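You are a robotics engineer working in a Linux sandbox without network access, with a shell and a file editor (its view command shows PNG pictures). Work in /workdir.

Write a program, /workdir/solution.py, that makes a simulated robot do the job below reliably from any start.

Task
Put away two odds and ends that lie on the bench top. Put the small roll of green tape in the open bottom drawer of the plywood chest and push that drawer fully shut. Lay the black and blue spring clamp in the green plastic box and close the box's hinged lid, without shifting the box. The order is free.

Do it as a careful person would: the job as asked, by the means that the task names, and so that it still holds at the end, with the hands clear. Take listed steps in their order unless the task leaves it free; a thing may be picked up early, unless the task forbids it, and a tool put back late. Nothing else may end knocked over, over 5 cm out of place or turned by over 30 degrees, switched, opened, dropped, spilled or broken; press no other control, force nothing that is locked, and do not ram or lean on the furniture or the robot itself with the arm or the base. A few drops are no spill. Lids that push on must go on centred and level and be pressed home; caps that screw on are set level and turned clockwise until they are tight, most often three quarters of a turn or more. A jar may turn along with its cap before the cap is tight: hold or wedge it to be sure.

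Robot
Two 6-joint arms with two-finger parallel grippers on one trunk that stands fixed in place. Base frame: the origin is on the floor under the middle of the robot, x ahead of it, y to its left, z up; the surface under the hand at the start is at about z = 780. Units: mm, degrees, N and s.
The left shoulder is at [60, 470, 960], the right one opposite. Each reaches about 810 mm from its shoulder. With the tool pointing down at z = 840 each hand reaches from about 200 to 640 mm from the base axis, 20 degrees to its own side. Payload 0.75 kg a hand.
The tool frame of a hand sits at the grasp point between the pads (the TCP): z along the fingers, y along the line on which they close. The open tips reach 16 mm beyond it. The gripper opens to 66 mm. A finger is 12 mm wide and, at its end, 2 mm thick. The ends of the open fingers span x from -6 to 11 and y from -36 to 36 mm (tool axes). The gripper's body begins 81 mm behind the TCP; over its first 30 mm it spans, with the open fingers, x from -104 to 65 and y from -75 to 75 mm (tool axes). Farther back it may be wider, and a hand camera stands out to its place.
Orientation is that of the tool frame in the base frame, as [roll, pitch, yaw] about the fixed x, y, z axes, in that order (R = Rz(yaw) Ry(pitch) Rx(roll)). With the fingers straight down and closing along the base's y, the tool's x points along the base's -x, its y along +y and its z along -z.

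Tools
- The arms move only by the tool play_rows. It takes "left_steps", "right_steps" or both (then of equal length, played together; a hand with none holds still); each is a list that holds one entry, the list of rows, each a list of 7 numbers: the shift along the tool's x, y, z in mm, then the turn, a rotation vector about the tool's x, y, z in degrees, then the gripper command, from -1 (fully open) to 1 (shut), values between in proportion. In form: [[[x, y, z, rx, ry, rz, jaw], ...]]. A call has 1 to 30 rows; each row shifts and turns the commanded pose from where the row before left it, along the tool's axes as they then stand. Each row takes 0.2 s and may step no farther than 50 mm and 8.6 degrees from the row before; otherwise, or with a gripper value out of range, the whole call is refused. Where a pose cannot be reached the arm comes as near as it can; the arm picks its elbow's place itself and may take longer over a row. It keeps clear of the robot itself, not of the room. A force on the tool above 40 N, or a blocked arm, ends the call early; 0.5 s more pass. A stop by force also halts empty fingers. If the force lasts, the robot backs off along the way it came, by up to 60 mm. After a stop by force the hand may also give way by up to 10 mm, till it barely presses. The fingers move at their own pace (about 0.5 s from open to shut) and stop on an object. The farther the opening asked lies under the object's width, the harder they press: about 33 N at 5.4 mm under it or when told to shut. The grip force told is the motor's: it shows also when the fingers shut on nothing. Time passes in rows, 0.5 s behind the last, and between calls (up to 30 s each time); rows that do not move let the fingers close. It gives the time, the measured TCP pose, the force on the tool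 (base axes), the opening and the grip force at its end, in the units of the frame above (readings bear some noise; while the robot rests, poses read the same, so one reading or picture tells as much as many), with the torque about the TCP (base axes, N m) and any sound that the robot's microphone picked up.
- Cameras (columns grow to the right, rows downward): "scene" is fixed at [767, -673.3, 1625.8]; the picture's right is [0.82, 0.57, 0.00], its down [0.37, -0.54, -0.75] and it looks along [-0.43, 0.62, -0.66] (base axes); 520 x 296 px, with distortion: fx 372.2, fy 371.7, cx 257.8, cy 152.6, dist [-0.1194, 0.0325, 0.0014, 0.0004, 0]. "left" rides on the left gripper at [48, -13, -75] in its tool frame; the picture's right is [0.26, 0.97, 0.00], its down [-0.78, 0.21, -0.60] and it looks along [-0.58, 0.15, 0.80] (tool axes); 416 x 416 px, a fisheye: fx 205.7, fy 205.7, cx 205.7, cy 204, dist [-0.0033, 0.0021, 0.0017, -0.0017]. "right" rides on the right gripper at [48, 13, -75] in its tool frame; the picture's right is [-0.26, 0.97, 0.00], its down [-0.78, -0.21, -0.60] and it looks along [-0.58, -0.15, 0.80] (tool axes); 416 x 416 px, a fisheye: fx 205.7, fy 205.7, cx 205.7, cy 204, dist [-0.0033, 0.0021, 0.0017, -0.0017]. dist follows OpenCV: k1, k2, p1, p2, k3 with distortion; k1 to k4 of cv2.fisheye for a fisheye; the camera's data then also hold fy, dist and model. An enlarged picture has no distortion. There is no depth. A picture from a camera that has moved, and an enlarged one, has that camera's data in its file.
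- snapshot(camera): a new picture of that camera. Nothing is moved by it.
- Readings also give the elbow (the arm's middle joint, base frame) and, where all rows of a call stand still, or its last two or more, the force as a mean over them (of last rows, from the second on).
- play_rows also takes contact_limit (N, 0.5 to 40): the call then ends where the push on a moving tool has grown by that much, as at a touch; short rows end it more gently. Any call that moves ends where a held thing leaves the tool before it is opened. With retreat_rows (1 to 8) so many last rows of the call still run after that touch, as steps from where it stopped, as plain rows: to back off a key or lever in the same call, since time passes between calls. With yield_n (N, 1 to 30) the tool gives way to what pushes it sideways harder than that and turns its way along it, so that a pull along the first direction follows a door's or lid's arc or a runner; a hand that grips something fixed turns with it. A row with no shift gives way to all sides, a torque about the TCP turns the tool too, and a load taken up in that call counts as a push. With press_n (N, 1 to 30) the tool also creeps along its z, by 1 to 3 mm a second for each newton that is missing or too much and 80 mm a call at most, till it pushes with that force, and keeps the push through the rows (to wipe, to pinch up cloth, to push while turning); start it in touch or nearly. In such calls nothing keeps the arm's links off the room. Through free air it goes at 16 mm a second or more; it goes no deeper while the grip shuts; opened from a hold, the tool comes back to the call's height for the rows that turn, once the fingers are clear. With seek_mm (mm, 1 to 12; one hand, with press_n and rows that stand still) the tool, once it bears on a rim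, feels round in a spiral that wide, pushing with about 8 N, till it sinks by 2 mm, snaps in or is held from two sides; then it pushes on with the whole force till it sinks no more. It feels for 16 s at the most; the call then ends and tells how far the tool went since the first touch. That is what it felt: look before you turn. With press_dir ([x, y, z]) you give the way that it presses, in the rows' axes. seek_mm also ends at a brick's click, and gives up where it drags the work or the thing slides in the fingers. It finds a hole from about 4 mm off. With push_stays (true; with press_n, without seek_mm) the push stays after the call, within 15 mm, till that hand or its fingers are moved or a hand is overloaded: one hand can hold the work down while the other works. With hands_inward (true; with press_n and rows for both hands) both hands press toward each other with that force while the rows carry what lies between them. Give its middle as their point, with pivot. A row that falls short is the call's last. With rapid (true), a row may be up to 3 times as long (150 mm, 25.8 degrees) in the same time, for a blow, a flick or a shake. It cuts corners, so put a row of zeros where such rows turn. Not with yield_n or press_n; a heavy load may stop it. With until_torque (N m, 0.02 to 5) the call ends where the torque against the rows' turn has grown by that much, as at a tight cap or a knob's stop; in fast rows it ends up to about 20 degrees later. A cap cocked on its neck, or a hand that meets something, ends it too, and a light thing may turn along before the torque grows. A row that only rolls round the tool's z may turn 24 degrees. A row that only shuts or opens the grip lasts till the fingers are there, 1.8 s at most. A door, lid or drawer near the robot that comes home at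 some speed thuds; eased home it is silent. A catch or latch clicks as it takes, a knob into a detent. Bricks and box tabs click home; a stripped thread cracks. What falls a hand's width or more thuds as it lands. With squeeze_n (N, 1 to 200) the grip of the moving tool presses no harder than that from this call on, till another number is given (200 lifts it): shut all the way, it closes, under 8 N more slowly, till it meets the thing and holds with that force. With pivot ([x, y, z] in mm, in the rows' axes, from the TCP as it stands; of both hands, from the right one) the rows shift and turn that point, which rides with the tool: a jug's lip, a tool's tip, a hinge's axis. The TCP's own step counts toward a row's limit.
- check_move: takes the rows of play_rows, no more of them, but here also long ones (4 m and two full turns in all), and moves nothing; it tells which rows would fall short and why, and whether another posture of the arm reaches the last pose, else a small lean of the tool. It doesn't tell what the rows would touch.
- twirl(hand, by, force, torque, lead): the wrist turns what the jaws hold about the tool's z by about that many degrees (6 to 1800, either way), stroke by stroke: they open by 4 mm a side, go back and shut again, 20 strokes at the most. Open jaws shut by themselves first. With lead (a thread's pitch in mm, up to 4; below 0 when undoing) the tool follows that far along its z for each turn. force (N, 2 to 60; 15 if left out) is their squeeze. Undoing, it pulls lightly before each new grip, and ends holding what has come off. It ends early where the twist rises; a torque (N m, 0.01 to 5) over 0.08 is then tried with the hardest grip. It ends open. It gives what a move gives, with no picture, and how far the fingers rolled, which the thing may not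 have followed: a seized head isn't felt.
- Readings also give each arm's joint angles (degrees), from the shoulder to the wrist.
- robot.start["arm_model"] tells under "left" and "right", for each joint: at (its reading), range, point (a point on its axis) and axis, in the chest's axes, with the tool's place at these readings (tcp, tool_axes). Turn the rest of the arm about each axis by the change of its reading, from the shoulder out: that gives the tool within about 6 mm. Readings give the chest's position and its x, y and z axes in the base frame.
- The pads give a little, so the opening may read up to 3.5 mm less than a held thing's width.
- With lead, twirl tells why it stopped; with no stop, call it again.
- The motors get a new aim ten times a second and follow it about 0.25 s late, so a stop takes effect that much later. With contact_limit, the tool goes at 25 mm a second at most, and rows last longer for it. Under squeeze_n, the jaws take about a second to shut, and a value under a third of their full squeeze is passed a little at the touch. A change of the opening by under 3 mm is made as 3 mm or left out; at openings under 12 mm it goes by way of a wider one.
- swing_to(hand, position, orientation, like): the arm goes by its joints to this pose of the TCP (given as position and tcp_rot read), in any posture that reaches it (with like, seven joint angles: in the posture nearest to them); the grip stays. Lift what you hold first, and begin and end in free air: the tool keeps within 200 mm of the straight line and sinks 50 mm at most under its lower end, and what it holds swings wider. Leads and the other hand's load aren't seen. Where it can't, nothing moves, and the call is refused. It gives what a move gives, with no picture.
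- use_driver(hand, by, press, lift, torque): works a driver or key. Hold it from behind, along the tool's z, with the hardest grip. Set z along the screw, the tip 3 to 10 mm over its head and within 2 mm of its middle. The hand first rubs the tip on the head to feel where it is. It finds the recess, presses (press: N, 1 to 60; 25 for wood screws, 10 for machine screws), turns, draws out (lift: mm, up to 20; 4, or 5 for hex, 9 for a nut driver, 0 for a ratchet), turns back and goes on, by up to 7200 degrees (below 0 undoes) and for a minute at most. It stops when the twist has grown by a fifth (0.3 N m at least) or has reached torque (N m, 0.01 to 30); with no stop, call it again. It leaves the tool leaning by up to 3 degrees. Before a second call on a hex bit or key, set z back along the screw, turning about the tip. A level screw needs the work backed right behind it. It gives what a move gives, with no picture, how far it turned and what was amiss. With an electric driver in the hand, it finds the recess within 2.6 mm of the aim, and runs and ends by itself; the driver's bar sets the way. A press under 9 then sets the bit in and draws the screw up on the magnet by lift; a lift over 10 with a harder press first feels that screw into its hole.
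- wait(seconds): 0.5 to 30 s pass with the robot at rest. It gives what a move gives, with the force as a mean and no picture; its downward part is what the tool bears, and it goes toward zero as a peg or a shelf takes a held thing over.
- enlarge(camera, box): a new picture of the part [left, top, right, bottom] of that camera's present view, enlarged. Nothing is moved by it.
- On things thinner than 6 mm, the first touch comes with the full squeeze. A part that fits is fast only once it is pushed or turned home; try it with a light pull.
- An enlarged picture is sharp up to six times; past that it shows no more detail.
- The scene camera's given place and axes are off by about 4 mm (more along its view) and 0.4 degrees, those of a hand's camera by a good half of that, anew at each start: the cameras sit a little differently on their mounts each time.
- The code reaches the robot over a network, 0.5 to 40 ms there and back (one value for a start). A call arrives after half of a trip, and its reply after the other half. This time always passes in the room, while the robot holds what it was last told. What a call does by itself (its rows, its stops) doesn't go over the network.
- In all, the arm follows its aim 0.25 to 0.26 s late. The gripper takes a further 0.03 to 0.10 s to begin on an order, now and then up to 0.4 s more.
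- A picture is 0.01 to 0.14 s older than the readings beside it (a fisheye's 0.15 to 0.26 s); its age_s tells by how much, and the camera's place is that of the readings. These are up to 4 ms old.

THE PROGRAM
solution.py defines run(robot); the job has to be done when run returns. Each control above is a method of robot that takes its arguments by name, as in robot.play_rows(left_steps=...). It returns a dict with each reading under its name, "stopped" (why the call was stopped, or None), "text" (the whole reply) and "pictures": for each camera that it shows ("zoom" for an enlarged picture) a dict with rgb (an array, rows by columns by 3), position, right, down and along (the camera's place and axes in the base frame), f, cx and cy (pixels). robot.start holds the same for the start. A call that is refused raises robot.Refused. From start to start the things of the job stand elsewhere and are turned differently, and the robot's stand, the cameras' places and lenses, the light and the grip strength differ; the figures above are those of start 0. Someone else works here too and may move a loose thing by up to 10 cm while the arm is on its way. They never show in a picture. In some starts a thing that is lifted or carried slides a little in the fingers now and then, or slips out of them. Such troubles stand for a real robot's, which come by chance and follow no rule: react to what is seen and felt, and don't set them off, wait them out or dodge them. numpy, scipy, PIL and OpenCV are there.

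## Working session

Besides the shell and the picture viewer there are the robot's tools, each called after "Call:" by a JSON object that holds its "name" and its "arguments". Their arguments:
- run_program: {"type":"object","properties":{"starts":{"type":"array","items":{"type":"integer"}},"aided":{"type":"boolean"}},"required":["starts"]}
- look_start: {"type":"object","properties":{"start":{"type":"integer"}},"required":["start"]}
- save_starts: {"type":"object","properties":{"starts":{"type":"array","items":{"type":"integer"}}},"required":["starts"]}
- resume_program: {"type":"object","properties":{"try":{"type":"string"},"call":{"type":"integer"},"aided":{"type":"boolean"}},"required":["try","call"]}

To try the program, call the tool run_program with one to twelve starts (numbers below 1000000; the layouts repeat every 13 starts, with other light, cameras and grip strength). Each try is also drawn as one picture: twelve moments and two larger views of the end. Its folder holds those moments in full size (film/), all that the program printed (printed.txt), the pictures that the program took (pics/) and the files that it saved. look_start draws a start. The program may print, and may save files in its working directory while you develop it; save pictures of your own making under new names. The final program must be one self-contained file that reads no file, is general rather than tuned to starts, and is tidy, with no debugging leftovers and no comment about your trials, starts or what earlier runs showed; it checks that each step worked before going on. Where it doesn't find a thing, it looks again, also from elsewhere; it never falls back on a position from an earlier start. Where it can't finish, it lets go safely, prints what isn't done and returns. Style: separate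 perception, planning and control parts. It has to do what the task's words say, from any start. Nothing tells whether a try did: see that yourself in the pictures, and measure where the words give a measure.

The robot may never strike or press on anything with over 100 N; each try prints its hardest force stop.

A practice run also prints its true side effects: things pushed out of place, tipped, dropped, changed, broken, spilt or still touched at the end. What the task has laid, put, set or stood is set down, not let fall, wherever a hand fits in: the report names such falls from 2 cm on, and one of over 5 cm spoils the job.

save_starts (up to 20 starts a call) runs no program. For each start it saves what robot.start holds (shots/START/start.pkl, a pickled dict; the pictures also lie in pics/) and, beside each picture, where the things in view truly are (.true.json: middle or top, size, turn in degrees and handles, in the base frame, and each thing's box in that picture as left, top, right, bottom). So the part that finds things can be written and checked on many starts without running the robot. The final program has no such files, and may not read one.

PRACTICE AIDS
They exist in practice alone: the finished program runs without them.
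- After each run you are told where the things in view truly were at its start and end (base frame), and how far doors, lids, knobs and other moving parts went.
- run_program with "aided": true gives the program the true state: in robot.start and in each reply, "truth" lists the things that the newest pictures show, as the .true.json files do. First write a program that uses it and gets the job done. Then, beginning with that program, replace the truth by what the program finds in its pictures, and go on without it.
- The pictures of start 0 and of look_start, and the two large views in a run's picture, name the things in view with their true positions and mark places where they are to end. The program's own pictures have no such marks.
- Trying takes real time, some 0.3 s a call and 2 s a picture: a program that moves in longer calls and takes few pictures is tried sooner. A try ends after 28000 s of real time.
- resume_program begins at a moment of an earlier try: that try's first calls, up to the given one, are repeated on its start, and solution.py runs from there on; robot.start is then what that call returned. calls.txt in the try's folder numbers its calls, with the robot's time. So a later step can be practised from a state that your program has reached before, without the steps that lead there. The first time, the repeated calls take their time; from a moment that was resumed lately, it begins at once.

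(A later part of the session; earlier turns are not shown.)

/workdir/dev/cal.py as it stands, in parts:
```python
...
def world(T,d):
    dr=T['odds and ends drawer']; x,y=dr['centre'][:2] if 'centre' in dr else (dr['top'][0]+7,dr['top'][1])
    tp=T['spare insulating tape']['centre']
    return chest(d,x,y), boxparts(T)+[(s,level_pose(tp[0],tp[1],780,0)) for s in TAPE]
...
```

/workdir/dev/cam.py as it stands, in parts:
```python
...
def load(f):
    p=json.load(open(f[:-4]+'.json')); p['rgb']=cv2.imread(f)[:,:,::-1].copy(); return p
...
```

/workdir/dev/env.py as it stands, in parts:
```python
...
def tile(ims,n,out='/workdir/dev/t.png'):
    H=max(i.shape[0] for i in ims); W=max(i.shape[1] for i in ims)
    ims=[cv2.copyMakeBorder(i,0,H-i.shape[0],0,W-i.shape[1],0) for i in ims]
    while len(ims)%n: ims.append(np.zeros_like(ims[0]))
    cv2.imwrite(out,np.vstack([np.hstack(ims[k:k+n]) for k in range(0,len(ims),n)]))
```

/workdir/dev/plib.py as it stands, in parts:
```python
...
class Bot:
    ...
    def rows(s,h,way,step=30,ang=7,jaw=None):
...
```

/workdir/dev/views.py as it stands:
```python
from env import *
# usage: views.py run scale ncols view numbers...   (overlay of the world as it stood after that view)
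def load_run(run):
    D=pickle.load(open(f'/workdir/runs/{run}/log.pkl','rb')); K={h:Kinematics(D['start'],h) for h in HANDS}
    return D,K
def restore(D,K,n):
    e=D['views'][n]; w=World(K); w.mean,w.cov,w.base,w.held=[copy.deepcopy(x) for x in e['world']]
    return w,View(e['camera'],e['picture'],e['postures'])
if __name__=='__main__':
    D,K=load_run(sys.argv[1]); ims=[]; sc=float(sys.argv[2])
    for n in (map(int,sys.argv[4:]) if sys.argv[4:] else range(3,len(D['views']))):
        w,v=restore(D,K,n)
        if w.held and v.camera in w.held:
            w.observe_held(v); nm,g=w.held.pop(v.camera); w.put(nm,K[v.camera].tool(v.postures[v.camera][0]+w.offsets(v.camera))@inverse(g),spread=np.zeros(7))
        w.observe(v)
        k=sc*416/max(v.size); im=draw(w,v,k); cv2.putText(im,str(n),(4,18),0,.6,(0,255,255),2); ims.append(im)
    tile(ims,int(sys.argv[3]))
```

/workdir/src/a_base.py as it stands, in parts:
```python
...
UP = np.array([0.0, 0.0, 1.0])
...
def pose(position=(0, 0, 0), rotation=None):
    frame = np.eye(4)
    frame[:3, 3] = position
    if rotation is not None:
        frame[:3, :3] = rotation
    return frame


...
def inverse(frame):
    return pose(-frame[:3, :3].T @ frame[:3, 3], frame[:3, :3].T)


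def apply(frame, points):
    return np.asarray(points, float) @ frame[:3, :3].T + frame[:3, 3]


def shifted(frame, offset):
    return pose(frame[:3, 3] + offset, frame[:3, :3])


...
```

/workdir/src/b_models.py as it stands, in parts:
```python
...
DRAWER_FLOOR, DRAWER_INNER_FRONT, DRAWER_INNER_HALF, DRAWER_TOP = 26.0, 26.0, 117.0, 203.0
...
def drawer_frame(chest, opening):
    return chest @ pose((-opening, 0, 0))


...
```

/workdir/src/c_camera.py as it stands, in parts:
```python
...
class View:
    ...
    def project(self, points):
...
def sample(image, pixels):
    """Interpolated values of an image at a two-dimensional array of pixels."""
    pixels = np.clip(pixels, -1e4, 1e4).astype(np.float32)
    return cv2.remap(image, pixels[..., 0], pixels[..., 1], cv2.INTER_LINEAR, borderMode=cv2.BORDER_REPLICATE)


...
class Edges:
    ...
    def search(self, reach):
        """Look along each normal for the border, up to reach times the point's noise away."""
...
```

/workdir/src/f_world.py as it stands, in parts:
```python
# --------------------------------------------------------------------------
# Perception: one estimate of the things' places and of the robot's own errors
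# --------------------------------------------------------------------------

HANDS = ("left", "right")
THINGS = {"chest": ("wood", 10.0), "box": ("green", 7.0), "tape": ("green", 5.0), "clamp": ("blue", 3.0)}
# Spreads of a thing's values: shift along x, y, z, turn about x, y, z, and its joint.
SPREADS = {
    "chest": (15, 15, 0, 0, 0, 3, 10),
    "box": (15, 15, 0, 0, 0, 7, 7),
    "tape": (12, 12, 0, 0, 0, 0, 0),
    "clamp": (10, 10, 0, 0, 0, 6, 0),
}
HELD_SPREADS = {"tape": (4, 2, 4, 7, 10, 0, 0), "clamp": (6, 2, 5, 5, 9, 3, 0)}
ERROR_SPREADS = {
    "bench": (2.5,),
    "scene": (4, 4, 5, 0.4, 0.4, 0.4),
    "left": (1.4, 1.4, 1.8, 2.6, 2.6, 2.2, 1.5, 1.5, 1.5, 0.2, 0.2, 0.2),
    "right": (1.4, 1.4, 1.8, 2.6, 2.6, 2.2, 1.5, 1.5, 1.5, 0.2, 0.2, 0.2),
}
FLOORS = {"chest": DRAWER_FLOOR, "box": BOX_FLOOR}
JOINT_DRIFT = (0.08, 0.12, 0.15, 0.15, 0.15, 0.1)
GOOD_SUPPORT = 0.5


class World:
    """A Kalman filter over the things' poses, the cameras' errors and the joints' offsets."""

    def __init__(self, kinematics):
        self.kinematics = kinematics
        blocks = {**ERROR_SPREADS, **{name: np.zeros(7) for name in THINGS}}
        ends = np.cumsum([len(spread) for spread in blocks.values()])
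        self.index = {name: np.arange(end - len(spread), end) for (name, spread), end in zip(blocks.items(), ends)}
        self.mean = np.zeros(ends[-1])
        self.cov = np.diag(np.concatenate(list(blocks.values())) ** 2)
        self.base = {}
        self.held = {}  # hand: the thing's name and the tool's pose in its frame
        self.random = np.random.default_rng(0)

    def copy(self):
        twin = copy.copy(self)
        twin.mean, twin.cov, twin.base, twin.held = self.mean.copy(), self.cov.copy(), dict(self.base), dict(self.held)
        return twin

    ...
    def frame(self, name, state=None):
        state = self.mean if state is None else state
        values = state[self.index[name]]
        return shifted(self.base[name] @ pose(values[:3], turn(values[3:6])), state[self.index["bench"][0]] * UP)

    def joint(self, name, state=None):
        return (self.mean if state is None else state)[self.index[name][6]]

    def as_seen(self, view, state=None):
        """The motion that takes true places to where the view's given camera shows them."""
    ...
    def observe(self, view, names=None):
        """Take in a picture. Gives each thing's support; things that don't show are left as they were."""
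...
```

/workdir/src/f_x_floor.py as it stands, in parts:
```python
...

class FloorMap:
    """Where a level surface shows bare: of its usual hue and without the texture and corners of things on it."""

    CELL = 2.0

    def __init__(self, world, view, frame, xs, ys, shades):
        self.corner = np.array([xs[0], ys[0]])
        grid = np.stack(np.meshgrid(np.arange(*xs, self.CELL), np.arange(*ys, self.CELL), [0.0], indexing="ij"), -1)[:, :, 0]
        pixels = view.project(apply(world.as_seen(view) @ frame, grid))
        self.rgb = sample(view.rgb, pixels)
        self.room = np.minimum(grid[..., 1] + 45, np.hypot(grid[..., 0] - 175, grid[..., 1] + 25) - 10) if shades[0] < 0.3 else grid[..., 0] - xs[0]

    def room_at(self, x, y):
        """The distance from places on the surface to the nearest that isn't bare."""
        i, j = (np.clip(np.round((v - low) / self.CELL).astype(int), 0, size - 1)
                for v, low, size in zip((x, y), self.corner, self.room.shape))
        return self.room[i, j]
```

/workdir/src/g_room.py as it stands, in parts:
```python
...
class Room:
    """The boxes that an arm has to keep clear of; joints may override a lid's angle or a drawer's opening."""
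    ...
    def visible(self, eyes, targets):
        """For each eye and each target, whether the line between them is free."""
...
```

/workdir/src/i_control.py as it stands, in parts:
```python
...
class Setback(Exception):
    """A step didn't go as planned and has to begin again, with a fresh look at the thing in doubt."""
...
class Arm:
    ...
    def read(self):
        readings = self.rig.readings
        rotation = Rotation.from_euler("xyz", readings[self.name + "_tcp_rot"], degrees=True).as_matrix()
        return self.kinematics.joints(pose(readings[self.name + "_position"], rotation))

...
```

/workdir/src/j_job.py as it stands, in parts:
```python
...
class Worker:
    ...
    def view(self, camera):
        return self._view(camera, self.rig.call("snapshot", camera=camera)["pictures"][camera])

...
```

```bash
cd /workdir/dev; cat env.py | head -50; cat > fm.py <<'E'
from views import *
import glob
runs=sorted(glob.glob('/workdir/runs/010_*'),key=lambda r:int(r.split('start')[1]))+['/workdir/runs/009_start0','/workdir/runs/009_start4']
ims=[]
for r in runs:
    D,K=load_run(r.split('/')[-1]); w,v=restore(D,K,3); w.observe(v)
    im=v.rgb.astype(np.uint8).copy(); im=cv2.resize(im,(312,312)); cv2.putText(im,r.split('start')[1],(4,18),0,.6,(0,255,255),2); ims.append(im)
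tile(ims[:12],4)
E
OMP_NUM_THREADS=1 python fm.py
```

```text
import sys, glob, pickle, json, time
sys.path.insert(0,'/workdir/dev')
for _f in sorted(glob.glob('/workdir/src/*.py')): exec(compile(open(_f).read(),_f,'exec'))
from cam import truth, start
np.set_printoptions(precision=1,suppress=True,linewidth=200)
def rpose(st,h): return pose(st[h+'_position'],Rotation.from_euler('xyz',st[h+'_tcp_rot'],degrees=True).as_matrix())
def mkview(cam,pic,st,K): return View(cam,pic,{h:(K[h].joints(rpose(st,h),K[h].from_readings(st[h+'_joint angles'])),st[h+'_grip_width']) for h in HANDS})
def true_frames(T):
    out={}
    if 'odds and ends drawer' in T:
        d=T['odds and ends drawer']; now=d.get('now',260); x,y=(d['centre'][0]+now-260,d['centre'][1]) if 'centre' in d else (d['top'][0]+7,d['top'][1])
        out['chest']=(level_pose(x+95.2,y,780,0),now)
    if 'green box' in T and 'plastic box lid' in T: b=T['green box']; out['box']=(level_pose(*b['top'][:2],780,b['yaw']),T['plastic box lid']['now'])
    if 'spare insulating tape' in T: t=T['spare insulating tape']; out['tape']=(level_pose(*t['centre'][:2],t['centre'][2]-9,0),0)
    if 'spring clamp' in T: c=T['spring clamp']; out['clamp']=(level_pose(*c['centre'][:2],c['centre'][2]-12,c['yaw'])@pose((8,-22.5,0)),0)
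    return out
def errs(w,TF):
    s=''
    for n,(F,j) in TF.items():
        if not w.knows(n): s+=f' {n}:NONE'; continue
        G=w.frame(n); d=G[:3,3]-F[:3,3]; s+=f' {n}:{d[0]:.0f},{d[1]:.0f}'
        if n!='tape': s+=f',{wrap(yaw_of(G[:3,0])-yaw_of(F[:3,0])):.1f}d'
        if n in('box','chest'): s+=f',j{w.joint(n)-j:.0f}'
    return s
def draw(w,view,sc=1):
    im=cv2.resize(view.rgb[:,:,::-1].astype(np.uint8),None,fx=sc,fy=sc,interpolation=cv2.INTER_CUBIC)
    for n,E in w.edges(view,list(w.base)).items():
        E.search(3)
        for p,o,f,nz in zip(E.pixels,E.offsets,E.found,E.noise):
            cv2.circle(im,tuple(int(round(a)) for a in (p+.5)*sc-.5),1 if sc>1 else 0,(0,0,255) if f and abs(o)<1.8*nz else (0,255,255),-1)
    return im
def tile(ims,n,out='/workdir/dev/t.png'):
    H=max(i.shape[0] for i in ims); W=max(i.shape[1] for i in ims)
    ims=[cv2.copyMakeBorder(i,0,H-i.shape[0],0,W-i.shape[1],0) for i in ims]
    while len(ims)%n: ims.append(np.zeros_like(ims[0]))
    cv2.imwrite(out,np.vstack([np.hstack(ims[k:k+n]) for k in range(0,len(ims),n)]))
```

View /workdir/dev/t.png

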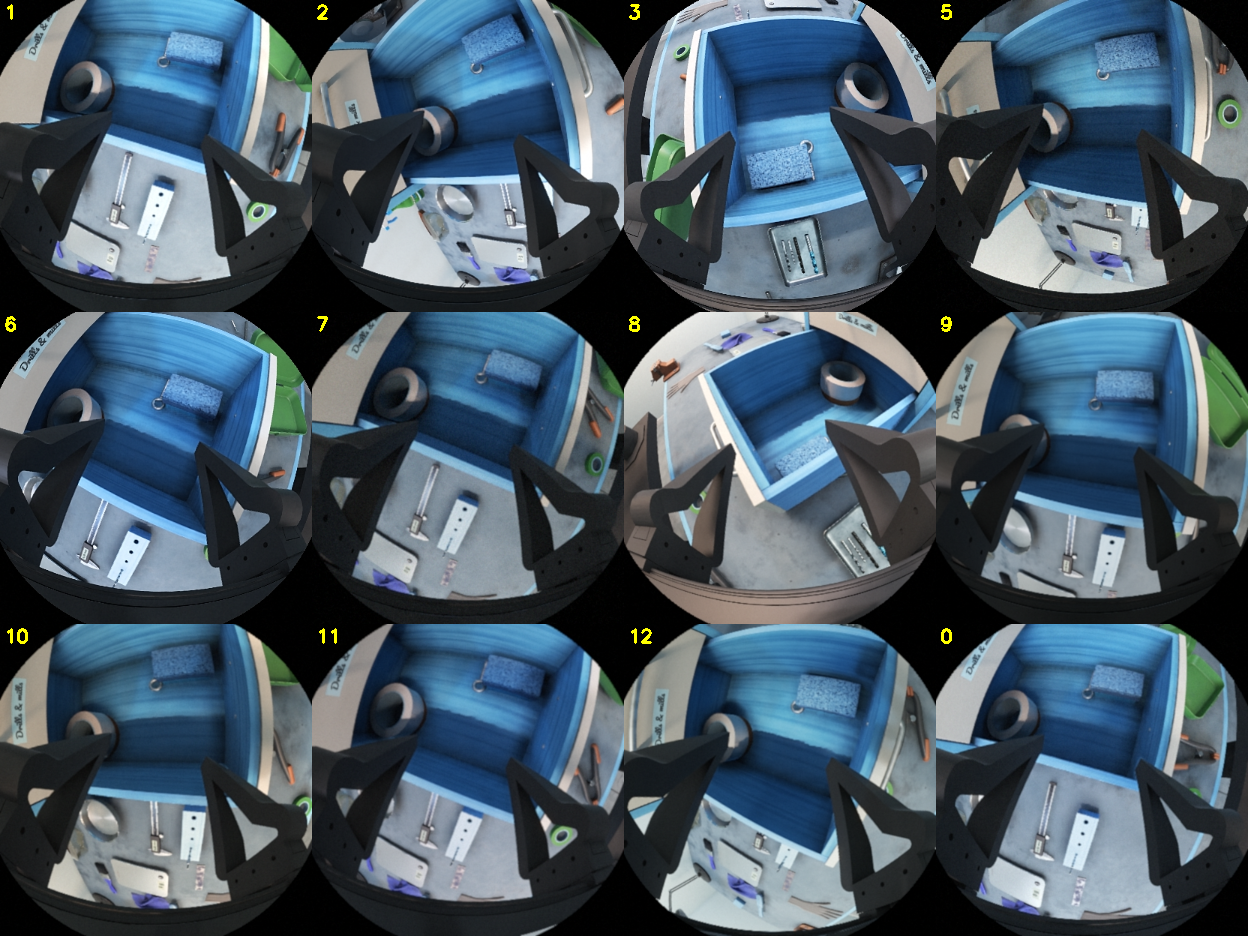

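```bash
cd /workdir/dev; cat > fm.py <<'E'
from views import *
import glob
runs=sorted(glob.glob('/workdir/runs/010_*'),key=lambda r:int(r.split('start')[1]))+['/workdir/runs/009_start0','/workdir/runs/009_start4']
out=[]
for r in runs:
    D,K=load_run(r.split('/')[-1]); w,v=restore(D,K,3); w.observe(v)
    op=w.joint('chest'); fl=shifted(drawer_frame(w.frame('chest'),op),DRAWER_FLOOR*UP)
    m=FloorMap(w,v,fl,(26,300),(-116,116),(0.1,8))
    out.append((r.split('start')[1],m.rgb))
pickle.dump(out,open('fm.pkl','wb'))
E
OMP_NUM_THREADS=1 python fm.py; cat > fm2.py <<'E'
import pickle,cv2,numpy as np
out=pickle.load(open('fm.pkl','rb')); rows=[]
for n,rgb in out[:13]:
    s=cv2.GaussianBlur(rgb,(0,0),1.0)+6
    L=np.log(s); hue=L[...,0]-L[...,2]; 
    g=np.log(cv2.GaussianBlur(rgb.sum(2),(0,0),0.7)+30)
    gx,gy=cv2.Sobel(g,cv2.CV_32F,0,1)/8,cv2.Sobel(g,cv2.CV_32F,1,0)/8
    a,b,c=[cv2.GaussianBlur(t,(0,0),2.5) for t in (gx*gx,gx*gy,gy*gy)]
    lmin=np.sqrt(np.maximum((a+c)/2-np.sqrt(((a-c)/2)**2+b*b),0))
    G=lambda x:cv2.cvtColor(np.clip(x,0,255).astype(np.uint8),cv2.COLOR_GRAY2BGR)
    rows.append(np.vstack([np.clip(rgb[...,::-1]*1.2,0,255).astype(np.uint8),G(hue*120),G(lmin*6000)]))
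cv2.imwrite('t.png',np.hstack(rows))
E
python fm2.py
```

```text
(no output)
```

View /workdir/dev/t.png

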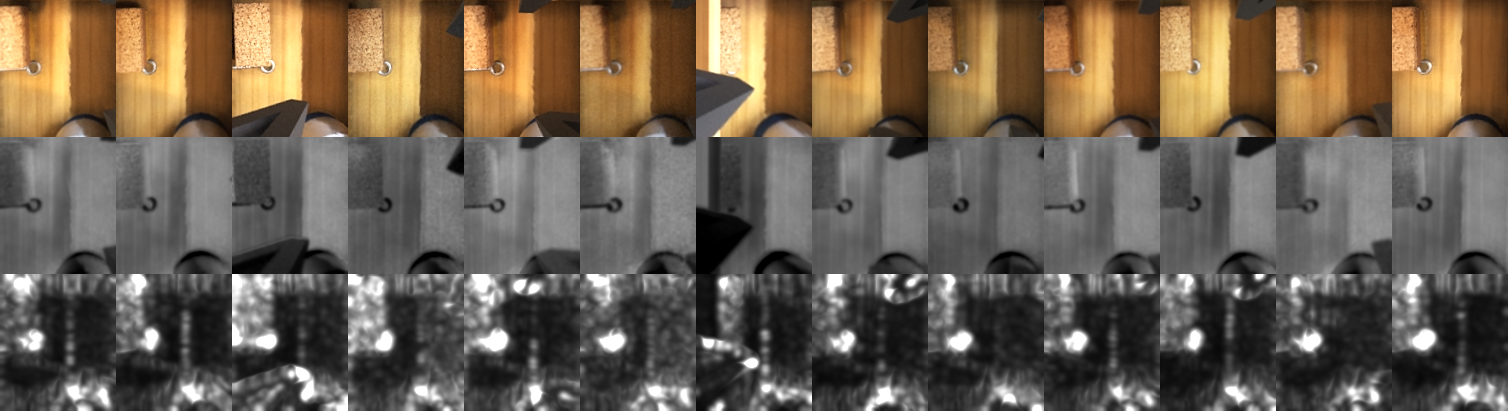

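```bash
cd /workdir/dev; grep -l OnBench ../runs/010_*/log.txt; grep -B4 -m1 OnBench ../runs/010_start{3,12,6,1,11}/log.txt | grep -E "obs|OnBench" | cut -c1-150; cat > fm3.py <<'E'
from views import *
import re as _re
out=[];ims=[]
for s in (3,12,6,10,1,11):
    L=open(f'/workdir/runs/010_start{s}/log.txt').read().split('\n')
    ns=sorted({int(_re.search(r'obs v(\d+)',L[i-1]).group(1)) for i,l in enumerate(L) if 'OnBench' in l and 'obs v' in L[i-1] and 'plan' in l})[:2]
    D,K=load_run(f'010_start{s}')
    for n in ns:
        w,v=restore(D,K,n); w.observe(v)
        m=FloorMap(w,v,pose(w.bench*UP),(160,600),(-300,300),(0.4,1.6)); out.append((s,m.rgb)); ims.append(np.ascontiguousarray(m.rgb[...,::-1]).astype(np.uint8)); print(s,n)
pickle.dump(out,open('fm3.pkl','wb')); tile(ims,4)
E
OMP_NUM_THREADS=1 python fm3.py
```

```text
../runs/010_start10/log.txt
../runs/010_start12/log.txt
../runs/010_start3/log.txt
../runs/010_start9/log.txt
../runs/010_start3/log.txt-[4 20s]  obs v4 right {'ch': 1.0, 'bo': 0.71, 'ta': 0.83, 'cl': 0.82}  ch(747,-149,783,0d,j258.8) bo(315,-223,783,-118d,j95
../runs/010_start3/log.txt:[4 20s]  plan transfer left margin 25 merit 23 at [282. -36. 804.] tilt 4 OnBench 
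../runs/010_start12/log.txt-[31 99s]  obs v8 left {'ch': 0.93, 'bo': 0.67, 'cl': 0.63}  ch(801,205,784,0d,j-1.5) bo(363,-177,784,77d,j105.2) cl(460,10
../runs/010_start12/log.txt:[31 99s]  plan transfer left margin 27 merit 22 at [294.  54. 806.] tilt 22 OnBench 
3 4
3 13
12 8
10 12
10 16
```

View /workdir/dev/t.png

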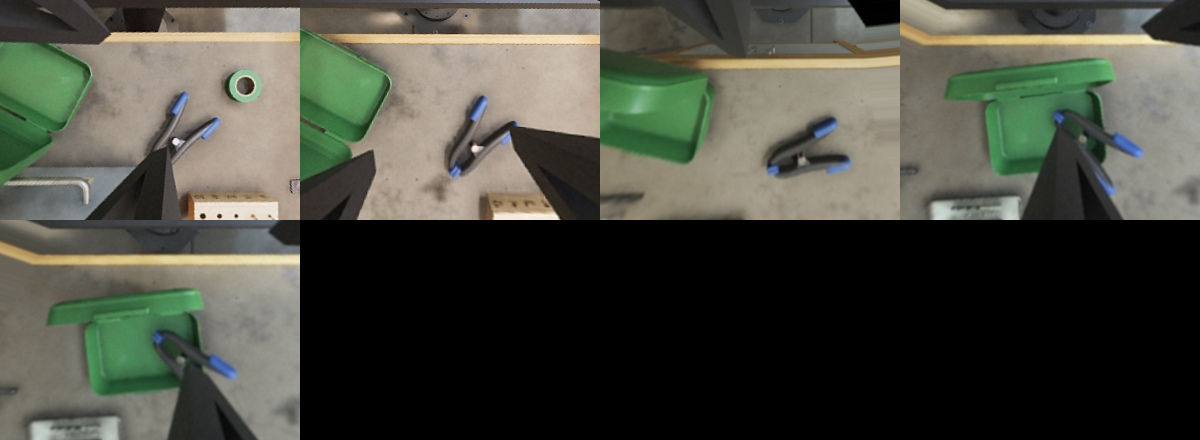

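```bash
cd /workdir; python - <<'E'
s=open('src/f_x_floor.py').read()
i=s.index('class FloorMap')
s=s[:i]+'''class FloorMap:
    """Where a level surface shows bare: of its usual tint and without the borders of things on it.

    On grained wood, whose shadows are hard too, only corners and speckle count as borders."""

    CELL, LEAST_PATCH, JUNK_HEIGHT = 2.0, 48.0, 55.0

    def __init__(self, world, view, frame, xs, ys, grained):
        self.back = inverse(frame @ pose((xs[0], ys[0], 0)))
        grid = np.meshgrid(np.arange(*xs, self.CELL), np.arange(*ys, self.CELL), [0.0], indexing="ij")
        places, motion = apply(frame, np.stack(grid, -1)[:, :, 0]), world.as_seen(view)
        pixels = view.project(apply(motion, places))
        seen = Room(world).visible(apply(inverse(motion), [view.eye]), places.reshape(-1, 3) + 3 * UP)
        seen = seen.reshape(places.shape[:2]) & view.inside(pixels)
        if seen.mean() < 0.2:
            raise Setback("too little of the surface is in view")
        oddness = np.where(seen, self._oddness(sample(view.rgb, pixels), seen, grained), 9.0)
        oddness = np.pad(oddness[1:-1, 1:-1], 1, constant_values=9.0).astype(np.float32)
        patch = cv2.getStructuringElement(cv2.MORPH_ELLIPSE, (int(2 * self.LEAST_PATCH / self.CELL),) * 2)
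        bare = (oddness <= np.clip(cv2.dilate(oddness, patch).min(), 1.0, 2.0)).astype(np.uint8)
        inside, outside = (cv2.distanceTransform(mask, cv2.DIST_L2, 5) for mask in (bare, 1 - bare))
        self.room = self.CELL * (inside - np.minimum(outside, 50))

    @staticmethod
    def _oddness(rgb, seen, grained):
        logs = np.log(cv2.GaussianBlur(rgb, (0, 0), 0.8) + 10)
        shade = logs.mean(2)
        tint = cv2.GaussianBlur(logs - shade[..., None], (0, 0), 1.2)
        usual = np.median(tint[seen], axis=0)
        gx, gy = np.gradient(shade)
        xx, xy, yy = (cv2.GaussianBlur(product, (0, 0), 2.0) for product in (gx * gx, gx * gy, gy * gy))
        borders = np.sqrt(np.maximum((xx + yy) / 2 + (-1 if grained else 1) * np.hypot((xx - yy) / 2, xy), 0))
        borders /= 2.5 * np.median(borders[seen]) + (0.015 if grained else 0.04)
        oddness = np.linalg.norm(tint - usual, axis=2) / (0.12 + 0.3 * np.linalg.norm(usual)) + borders
        return oddness if grained else np.maximum(oddness, np.abs(shade - np.median(shade[seen])) / 0.6)

    def margin(self, points):
        """How far points stay beside, or above, whatever lies on the surface."""
        local = apply(self.back, points)
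        i, j = (np.clip(np.round(local[..., k] / self.CELL).astype(int), 0, self.room.shape[k] - 1) for k in (0, 1))
        return np.maximum(self.room[i, j], local[..., 2] - self.JUNK_HEIGHT)


'''
open('src/f_x_floor.py','w').write(s)
E
cd dev; cat > fm.py <<'E'
from views import *
import glob
def show(w,v,fl,xs,ys,gr,tag):
    m=FloorMap(w,v,fl,xs,ys,gr)
    grid=np.stack(np.meshgrid(np.arange(*xs,2.),np.arange(*ys,2.),[0.],indexing='ij'),-1)[:,:,0]
    im=np.clip(sample(v.rgb,v.project(apply(w.as_seen(v)@fl,grid)))[...,::-1]*1.15,0,255).astype(np.uint8).copy()
    im[m.room<=0]=im[m.room<=0]*.6+np.array([100,0,60])
    i,j=np.unravel_index(m.room.argmax(),m.room.shape); cv2.circle(im,(j,i),15,(0,255,0),1); cv2.putText(im,f'{tag} {m.room.max():.0f}',(2,12),0,.4,(0,255,255),1)
    return im
if __name__=='__main__':
    runs=sorted(glob.glob('/workdir/runs/010_*'),key=lambda r:int(r.split('start')[1]))+['/workdir/runs/009_start0','/workdir/runs/009_start4']
    ims=[]
    for r in runs:
        D,K=load_run(r.split('/')[-1]); w,v=restore(D,K,3); w.observe(v)
        op=w.joint('chest'); fl=shifted(drawer_frame(w.frame('chest'),op),DRAWER_FLOOR*UP)
        ims.append(show(w,v,fl,(26,op),(-116,116),True,r.split('start')[1]))
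    tile(ims,13); a=cv2.imread('t.png'); ims=[]
    for s,n in ((3,4),(3,13),(12,8),(10,12),(10,16)):
        D,K=load_run(f'010_start{s}'); w,v=restore(D,K,n); w.observe(v)
        ims.append(show(w,v,pose(w.bench*UP),(200,580),(-300,300),False,s))
    tile(ims,5); tile([a,cv2.imread('t.png')],1)
E
OMP_NUM_THREADS=1 python fm.py
```

```text
(no output)
```

View /workdir/dev/t.png

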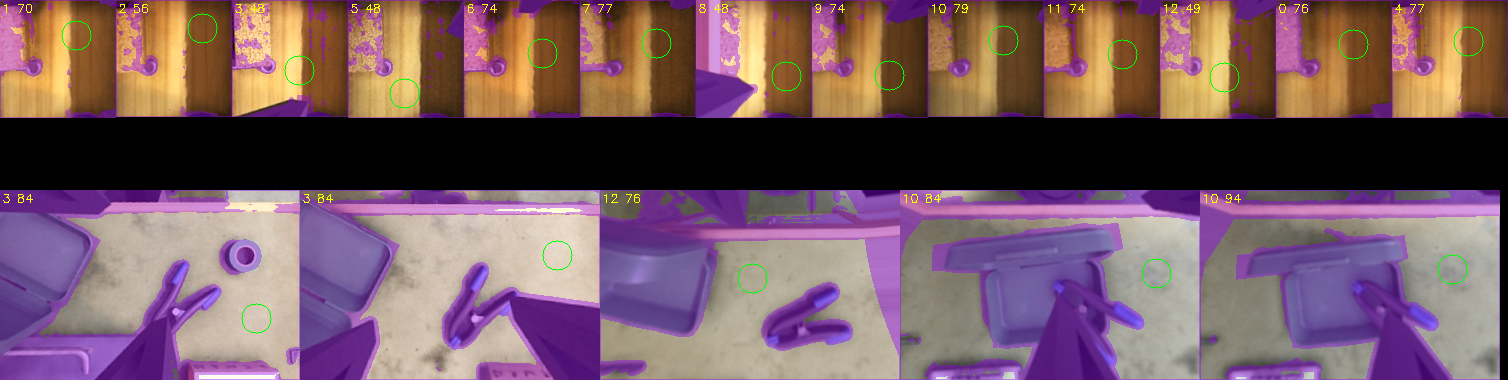

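```bash
cd /workdir; python - <<'E'
s=open('src/f_x_floor.py').read()
i=s.index('    @staticmethod\n    def _oddness'); j=s.index('    def margin')
s=s[:i]+'''    @staticmethod
    def _oddness(rgb, seen, grained):
        logs = np.log(cv2.GaussianBlur(rgb, (0, 0), 0.8) + 4)
        shade = logs.mean(2)
        tint = cv2.GaussianBlur(logs - shade[..., None], (0, 0), 1.5)
        usual = np.median(tint[seen], axis=0)
        gx, gy = np.gradient(np.log(np.exp(shade) + 15))
        xx, xy, yy = (cv2.GaussianBlur(product, (0, 0), 2.5) for product in (gx * gx, gx * gy, gy * gy))
        borders = np.sqrt(np.maximum((xx + yy) / 2 + (-1 if grained else 1) * np.hypot((xx - yy) / 2, xy), 0))
        if not grained:
            oddness = np.linalg.norm(tint - usual, axis=2) / 0.15 + borders / (2.5 * np.median(borders[seen]) + 0.04)
            return np.maximum(oddness, np.abs(shade - np.median(shade[seen])) / 0.6)
        depth, wood = tint @ usual / (usual @ usual), seen
        for tolerance in (0.4, 0.2, 0.12, 0.08):
            wood = seen & (depth > np.polyval(np.polyfit(shade[wood], depth[wood], 1), shade) - tolerance)
        paleness = np.polyval(np.polyfit(shade[wood], depth[wood], 1), shade) - depth
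        return paleness / 0.22 + borders / (3 * np.median(borders[seen]) + 0.008)

'''+s[j:]
open('src/f_x_floor.py','w').write(s)
E
cd dev; OMP_NUM_THREADS=1 python fm.py
```

```text
(no output)
```

View /workdir/dev/t.png

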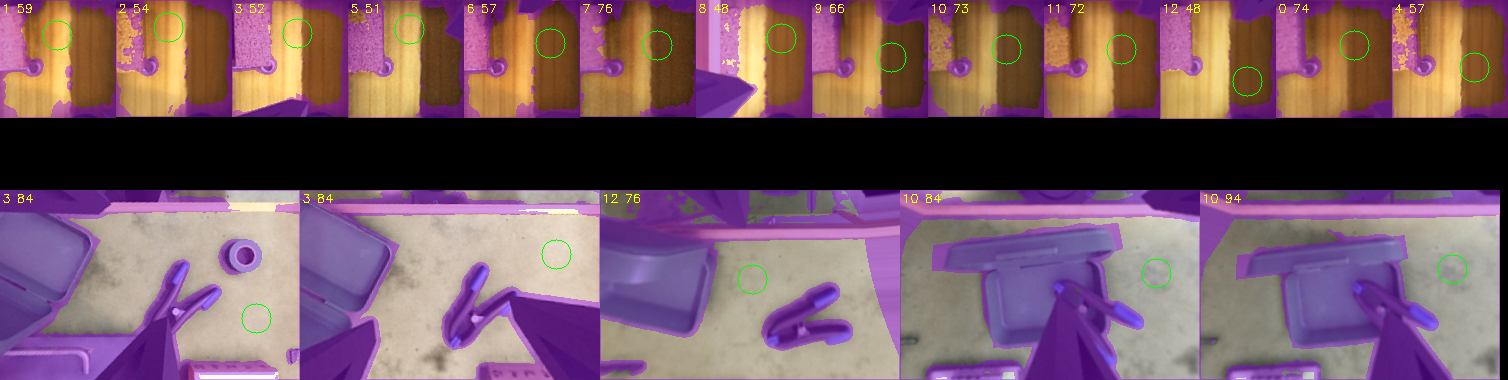

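```bash
cd /workdir/dev; cat > fm2.py <<'E'
import pickle,cv2,numpy as np
np.set_printoptions(precision=2,suppress=True,linewidth=200)
out=pickle.load(open('fm.pkl','rb')); rows=[]
B=lambda a,s:cv2.GaussianBlur(a,(0,0),s)
for n,rgb in out[:13]:
    rgb=rgb[:116]
    logs=np.log(B(rgb,.8)+2); shade=logs.mean(2); tint=B(logs-shade[...,None],2.0)
    seen=np.ones(shade.shape,bool); usual=np.median(tint[seen],0); depth=tint@usual/(usual@usual); wood=seen
    for tol in (.4,.2,.12,.08): wood=seen&(depth>np.polyval(np.polyfit(shade[wood],depth[wood],1),shade)-tol)
    pale=np.polyval(np.polyfit(shade[wood],depth[wood],1),shade)-depth
    g=np.log(np.exp(shade)+25); g=g-B(g,3)
    gx,gy=np.gradient(g)
    xx,xy,yy=(B(p,2.0) for p in (gx*gx,gx*gy,gy*gy)); lm=np.sqrt(np.maximum((xx+yy)/2-np.hypot((xx-yy)/2,xy),0))
    lm=cv2.morphologyEx(lm,cv2.MORPH_OPEN,np.ones((11,11),np.uint8)); lm=B(lm,2); lm/=np.median(lm)
    blk=(slice(14,55),slice(8,26)); fl=(slice(15,100),slice(48,100))
    print(n,'pale blk',np.percentile(pale[blk],[10,50]),'floor',np.percentile(pale[fl],[90,99]),' tex blk',np.percentile(lm[blk],[10,50]),'floor',np.percentile(lm[fl],[90,99]))
    G=lambda x:cv2.cvtColor(np.clip(x,0,255).astype(np.uint8),cv2.COLOR_GRAY2BGR)
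    rows.append(np.vstack([G(pale*700+40),G(lm*50)]))
cv2.imwrite('t.png',np.hstack(rows))
E
python fm2.py
```

```text
1 pale blk [0.07 0.19] floor [0.11 0.14]  tex blk [2.01 2.41] floor [0.99 1.11]
2 pale blk [-0.01  0.06] floor [0.08 0.12]  tex blk [3.11 3.68] floor [1.13 1.37]
3 pale blk [0.13 0.18] floor [0.05 0.17]  tex blk [3.41 3.79] floor [1.   2.14]
5 pale blk [0.06 0.15] floor [0.06 0.17]  tex blk [2.31 2.61] floor [1.12 1.28]
6 pale blk [0.11 0.2 ] floor [0.07 0.11]  tex blk [2.53 3.03] floor [1.1  1.91]
7 pale blk [0.11 0.16] floor [0.07 0.1 ]  tex blk [1.05 1.37] floor [1.09 1.19]
8 pale blk [-0.01  0.16] floor [0.09 1.37]  tex blk [0.41 0.56] floor [1.45 2.81]
9 pale blk [0.19 0.24] floor [0.1  1.07]  tex blk [2.61 3.25] floor [1.23 2.53]
10 pale blk [-0.03  0.04] floor [0.06 0.1 ]  tex blk [2.7  3.18] floor [1.01 1.06]
11 pale blk [-0.03  0.02] floor [0.04 0.08]  tex blk [2.12 2.72] floor [1.04 1.31]
12 pale blk [0.15 0.19] floor [0.11 0.98]  tex blk [3.08 3.57] floor [1.17 1.78]
0 pale blk [0.18 0.21] floor [0.02 0.06]  tex blk [1.76 2.1 ] floor [1.  1.2]
4 pale blk [-0.06  0.03] floor [0.05 0.08]  tex blk [3.96 4.61] floor [1.02 1.38]
```

View /workdir/dev/t.png

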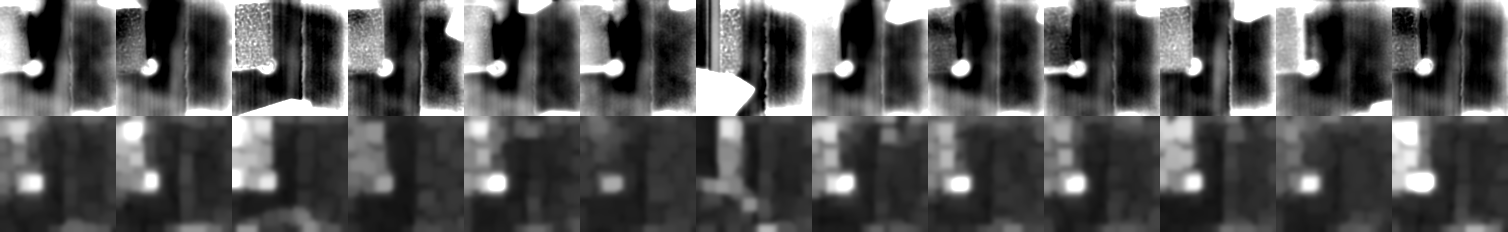

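```bash
cd /workdir; python - <<'E'
s=open('src/f_x_floor.py').read()
i=s.index('class FloorMap')
s=s[:i]+'''# --------------------------------------------------------------------------
# Perception: bare places to set things down on
# --------------------------------------------------------------------------

def blurred(image, sigma):
    return cv2.GaussianBlur(image, (0, 0), sigma)


def shade_and_tint(rgb):
    logs = np.log(blurred(rgb, 0.8) + 2)
    return logs.mean(2), blurred(logs - logs.mean(2, keepdims=True), 1.8)


def border_strengths(shade):
    """How much the shade changes round each cell, the way it changes least and the way it changes most."""
    brightness = np.log(np.exp(shade) + 25)
    gx, gy = np.gradient(brightness - 0.8 * blurred(brightness, 3.0))
    xx, xy, yy = (blurred(product, 2.0) for product in (gx * gx, gx * gy, gy * gy))
    return [np.sqrt(np.maximum((xx + yy) / 2 + sign * np.hypot((xx - yy) / 2, xy), 0)) for sign in (-1, 1)]


def odd_on_bench(rgb, seen):
    """Over 1 where the plain bench top shows another tint or shade, or a border."""
    shade, tint = shade_and_tint(rgb)
    _, borders = border_strengths(shade)
    oddness = np.linalg.norm(tint - np.median(tint[seen], axis=0), axis=2) / 0.15
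    oddness += borders / (2.5 * np.median(borders[seen]) + 0.025)
    return np.maximum(oddness, np.abs(shade - np.median(shade[seen])) / 0.6)


def odd_on_wood(rgb, seen):
    """Over 1 where wood shows speckled, or paler than its shade explains; grain and shadows don't count."""
    shade, tint = shade_and_tint(rgb)
    usual = np.median(tint[seen], axis=0)
    depth, wood = tint @ usual / (usual @ usual), seen
    for tolerance in (0.4, 0.2, 0.12, 0.08, 0.08):
        paleness = np.polyval(np.polyfit(shade[wood], depth[wood], 1), shade) - depth
        wood = seen & (paleness < tolerance)
    speckle = cv2.morphologyEx(border_strengths(shade)[0], cv2.MORPH_OPEN, np.ones((11, 11), np.uint8))
    patches = cv2.morphologyEx(blurred(np.maximum(paleness, 0), 1.5), cv2.MORPH_OPEN, np.ones((11, 11), np.uint8))
    return np.maximum(paleness / 0.4, blurred(speckle / np.median(speckle[seen]) - 1 + patches / 0.17, 2.0))


class FloorMap:
    """The bare part of a rectangle on a level surface; what isn't seen counts as taken."""

    CELL, LEAST_PATCH, JUNK_HEIGHT = 2.0, 96.0, 55.0

    def __init__(self, world, view, frame, xs, ys, oddness_of):
        self.back = inverse(frame @ pose((xs[0], ys[0], 0)))
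        grid = np.meshgrid(np.arange(*xs, self.CELL), np.arange(*ys, self.CELL), [0.0], indexing="ij")
        places, motion = apply(frame, np.stack(grid, -1)[:, :, 0]), world.as_seen(view)
        pixels = view.project(apply(motion, places))
        seen = Room(world).visible(apply(inverse(motion), [view.eye]), places.reshape(-1, 3) + 3 * UP)
        seen = seen.reshape(places.shape[:2]) & view.inside(pixels)
        if seen.mean() < 0.2:
            raise Setback("too little of the surface is in view")
        oddness = np.where(seen, oddness_of(sample(view.rgb, pixels), seen), 9.0)
        oddness = np.pad(oddness[1:-1, 1:-1], 1, constant_values=9.0).astype(np.float32)
        patch = cv2.getStructuringElement(cv2.MORPH_ELLIPSE, (int(self.LEAST_PATCH / self.CELL),) * 2)
        bare = (oddness <= np.clip(cv2.dilate(oddness, patch).min(), 1.0, 2.0)).astype(np.uint8)
        inside, outside = (cv2.distanceTransform(mask, cv2.DIST_L2, 5) for mask in (bare, 1 - bare))
        self.room = self.CELL * (inside - np.minimum(outside, 50))

    def margin(self, points):
        """How far points stay beside, or above, whatever lies on the surface."""
        local = apply(self.back, points)
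        i, j = (np.clip(np.round(local[..., k] / self.CELL).astype(int), 0, self.room.shape[k] - 1) for k in (0, 1))
        return np.maximum(self.room[i, j], local[..., 2] - self.JUNK_HEIGHT)


'''
open('src/f_x_floor.py','w').write(s)
E
cd dev; sed -i "s/,True,r.split/,odd_on_wood,r.split/; s/,False,s))/,odd_on_bench,s))/" fm.py; OMP_NUM_THREADS=1 python fm.py
```

```text
(no output)
```

View /workdir/dev/t.png

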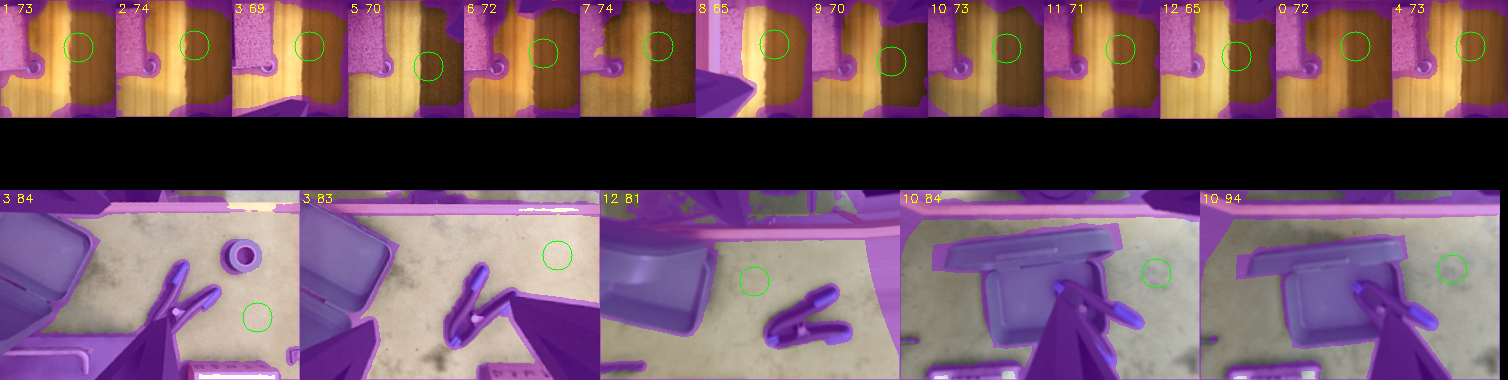

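```bash
cd /workdir; for r in 010_start9 009_start4; do echo == $r; grep -A40 "TIP_LID" runs/$r/log.txt | grep -v -E "route|WITHDRAW|END" | sed -E 's/ch\([^)]*\) //' | cut -c1-150; done; for s in 1 2 3 5 6 7 8 11 12; do echo == $s; grep -A40 "PRESS_LID" runs/010_start$s/log.txt | grep -E "press \[| T$" | sed -n '1p;$p' | cut -c1-130; done
```

```text
== 010_start9
[50 162s] TIP_LID
[50 162s]  plan lid_push left margin 28 merit 15 at [362.  54. 889.] tilt 17  
[50 162s]  plan lid_push right margin 30 merit 21 at [396.  16. 889.] tilt 17  
[51 168s]   l to [ 327.  470. 1157.] miss [-2.1 -0.1  0.4] F [12. -1.  8.] w64.1 d458 
[52 174s]   r to [ 256. -114.  976.] miss [-0.4 -0.1 -0.9] F [0. 1. 6.] w0.0 d361 
[53 174s]  obs v14 right {'ch': 1.0, 'bo': 0.69, 'cl': 0.0}  bo(375,-10,779,134d,j104.3) cl(365,-6,783,133d)
[54 176s]   r to [ 255. -114.  925.] miss [ 1.1 -0.6 -0.3] F [1. 1. 6.] w0.0 d339 
[57 191s]   r to [395.  16. 913.] miss [0.6 0.9 2.7] F [ 1.  1. -8.] w0.0 d554 
[57 191s] PRESS_LID
[57 191s]  plan lid_press left margin 31 merit 20 at [400.  30. 865.] tilt 18  
[57 191s]  plan lid_press right margin 32 merit 16 at [405.  17. 865.] tilt 19  
[58 197s]   r to [ 327. -470. 1157.] miss [-0.7 -2.1 -3. ] F [11.  1.  7.] w0.0 d466 
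[59 202s]   l to [400.  30. 910.] miss [ 3.6 -2.3 -2.2] F [-10.  14.   0.] w0.0 d507 
[60 202s]  obs v15 left {'bo': 0.83}  bo(375,-12,779,134d,j2.1)
[61 204s]   l to [400.  28. 879.] miss [-0.3  1.3 -0.5] F [0. 1. 5.] w0.0 d504 
[62 206s]   l to [400.  28. 867.] miss [-1.   3.  -6.9] F [ 3. -4. 10.] w0.0 d503 T
[63 207s]   press [-0. -0. -3.] at [401.1  25.5 874. ] F [0.5 1.8 5.8] None
[64 208s]   press [-0. -0. -6.] at [401.1  25.6 873.6] F [ 8.4 -9.8 10.3] None
[65 210s]   press [-0. -0. -9.] at [400.6  26.2 873.6] F [-0.5  1.5 10.6] None
[66 211s]   press [ -0.  -0. -12.] at [398.4  28.1 872.7] F [-2.9  5.5 12.9] None
[67 212s]   !!  ['heard: click']
[67 212s]   press [ -0.  -0. -16.] at [396.   31.1 869.7] F [ 8.2 -8.4 17.4] None
[68 214s]   l to [400.  30. 910.] miss [ 0.5 -0.1  5.2] F [-2.  0. -9.] w0.0 d511 
[69 219s]   l to [ 327.  470. 1157.] miss [ 0.8  0.7 -3. ] F [12. -2.  7.] w0.0 d459 
== 009_start4
[45 124s] TIP_LID
[45 124s]  plan lid_push left margin 6 merit -24 at [330. -26. 888.] tilt 26  
[45 124s]  plan lid_push right margin 18 merit 7 at [333. -31. 889.] tilt 13  
[46 131s]   l to [ 327.  470. 1157.] miss [-0.1 -0.  -0.3] F [11. -0.  7.] w64.0 d458 
[48 139s]   r to [ 243. -198.  973.] miss [ 0.4 -0.3  0.2] F [-0.  0.  7.] w0.0 d322 
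[49 139s]  obs v12 right {'ch': 1.0, 'bo': 0.85, 'cl': 0.3}  bo(375,-94,780,153d,j104.6) cl(367,-92,784,154d)
[50 141s]   r to [ 239. -199.  924.] miss [ 1.8 -0.3 -0.3] F [ 2. -1.  4.] w0.0 d297 
[52 154s]   r to [330. -33. 915.] miss [-0.9  1.1  4.6] F [ -2.  -2. -10.] w0.0 d502 
[52 154s] PRESS_LID
[52 154s]  plan lid_press left margin 31 merit 11 at [387. -45. 866.] tilt 21  
[52 154s]  plan lid_press right margin 31 merit 25 at [391. -55. 867.] tilt 12  
[53 156s]   r to [391. -55. 912.] miss [-0.4  0.6 -4.3] F [-15. -15.  -0.] w0.0 d509 
[54 156s]  obs v13 right {'bo': 1.0}  bo(375,-94,780,154d,j1.8)
[55 158s]   r to [391. -56. 880.] miss [-0.6 -2.1 -2.9] F [2. 4. 7.] w0.0 d503 
[56 159s]   r to [391. -56. 880.] miss [-0.   1.   1.5] F [6. 5. 5.] w0.0 d501 
[57 161s]   r to [391. -56. 868.] miss [-0.9 -1.  -4.9] F [2. 2. 8.] w0.0 d500 T
[58 162s]   press [-0. -0. -3.] at [391.8 -54.7 873.1] F [-1.3 -0.6  5.9] None
[59 163s]   press [-0. -0. -6.] at [390.6 -55.7 872.9] F [-7.3 -7.4  6.4] None
[60 164s]   press [-0. -0. -9.] at [390.6 -56.6 872.5] F [ 3.2  3.2 10.9] None
[61 166s]   press [ -0.  -0. -12.] at [389.5 -57.9 871.8] F [ 2.6  3.3 12.7] None
[62 167s]   !!  ['heard: click']
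[62 167s]   press [ -0.  -0. -16.] at [388.3 -60.3 868.5] F [12.4 15.2 18.4] None
[63 169s]   r to [391. -55. 912.] miss [1.1 0.1 3.8] F [ -2.  -1. -11.] w0.0 d511 
[64 176s]   r to [ 327. -470. 1157.] miss [-0.7  1.6 -2.8] F [13.  1. 10.] w0.0 d462 
== 1
[52 156s]   r to [ 409. -140.  867.] miss [-1.5  0.1 -2.5] F [ 8.  6. 11.] w0.0 d491 T
[53 158s]   press [-0. -0. -3.] at [ 411.1 -140.2  868.3] F [3.8 3.3 6. ] None
== 2
[54 150s]   l to [362. 112. 866.] miss [-0.8  0.4 -3.4] F [ 3. -4. 14.] w0.0 d486 T
[57 154s]   press [-0. -0. -9.] at [362.6 112.4 866.8] F [ 6.3 -7.4 13.4] None
== 3
[87 262s]   r to [ 280. -205.  871.] miss [ 1.  -0.3 -0.7] F [2. 2. 7.] w0.0 d367 T
[88 263s]   press [-0. -0. -3.] at [ 278.8 -205.2  870.7] F [-2.2 -0.3  5.5] None
== 5
[52 150s]   r to [ 279. -160.  869.] miss [-0.  -0.5 -4.2] F [-1.  1. 15.] w0.0 d396 T
[54 153s]   press [-0. -0. -6.] at [ 278.4 -159.4  871.2] F [-1.8 -0.6  7.6] None
== 6
[63 186s]   r to [355. -50. 868.] miss [-0.2 -1.6 -3.5] F [0. 1. 7.] w0.0 d503 T
[67 190s]   press [ -0.  -0. -12.] at [353.1 -49.8 867.2] F [ 2.6  4.6 11.9] None
== 7
[69 194s]   r to [ 259. -186.  870.] miss [-0.5 -1.3 -4.1] F [-2.  2. 16.] w0.0 d367 T
[74 200s]   press [ -0.  -0. -16.] at [ 258.6 -185.2  870.2] F [ 3.2  8.2 17.8] None
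== 8
[50 154s]   r to [ 330. -398.  869.] miss [ 0.4  1.3 -1.7] F [ 1. -1. 16.] w0.0 d307 T
[50 154s]   r to [ 330. -398.  869.] miss [ 0.4  1.3 -1.7] F [ 1. -1. 16.] w0.0 d307 T
== 11
[62 187s]   r to [ 354. -172.  868.] miss [-0.2 -0.9 -4.2] F [ 1.  2. 13.] w0.0 d443 T
[62 187s]   r to [ 354. -172.  868.] miss [-0.2 -0.9 -4.2] F [ 1.  2. 13.] w0.0 d443 T
== 12
[74 213s]   r to [ 412. -181.  871.] miss [-0.7 -0.8 -2.6] F [ 6.  3. 11.] w0.0 d468 T
[77 216s]   press [-0. -0. -9.] at [ 412.6 -181.5  870.3] F [-1.1 -0.9  9.2] None
```

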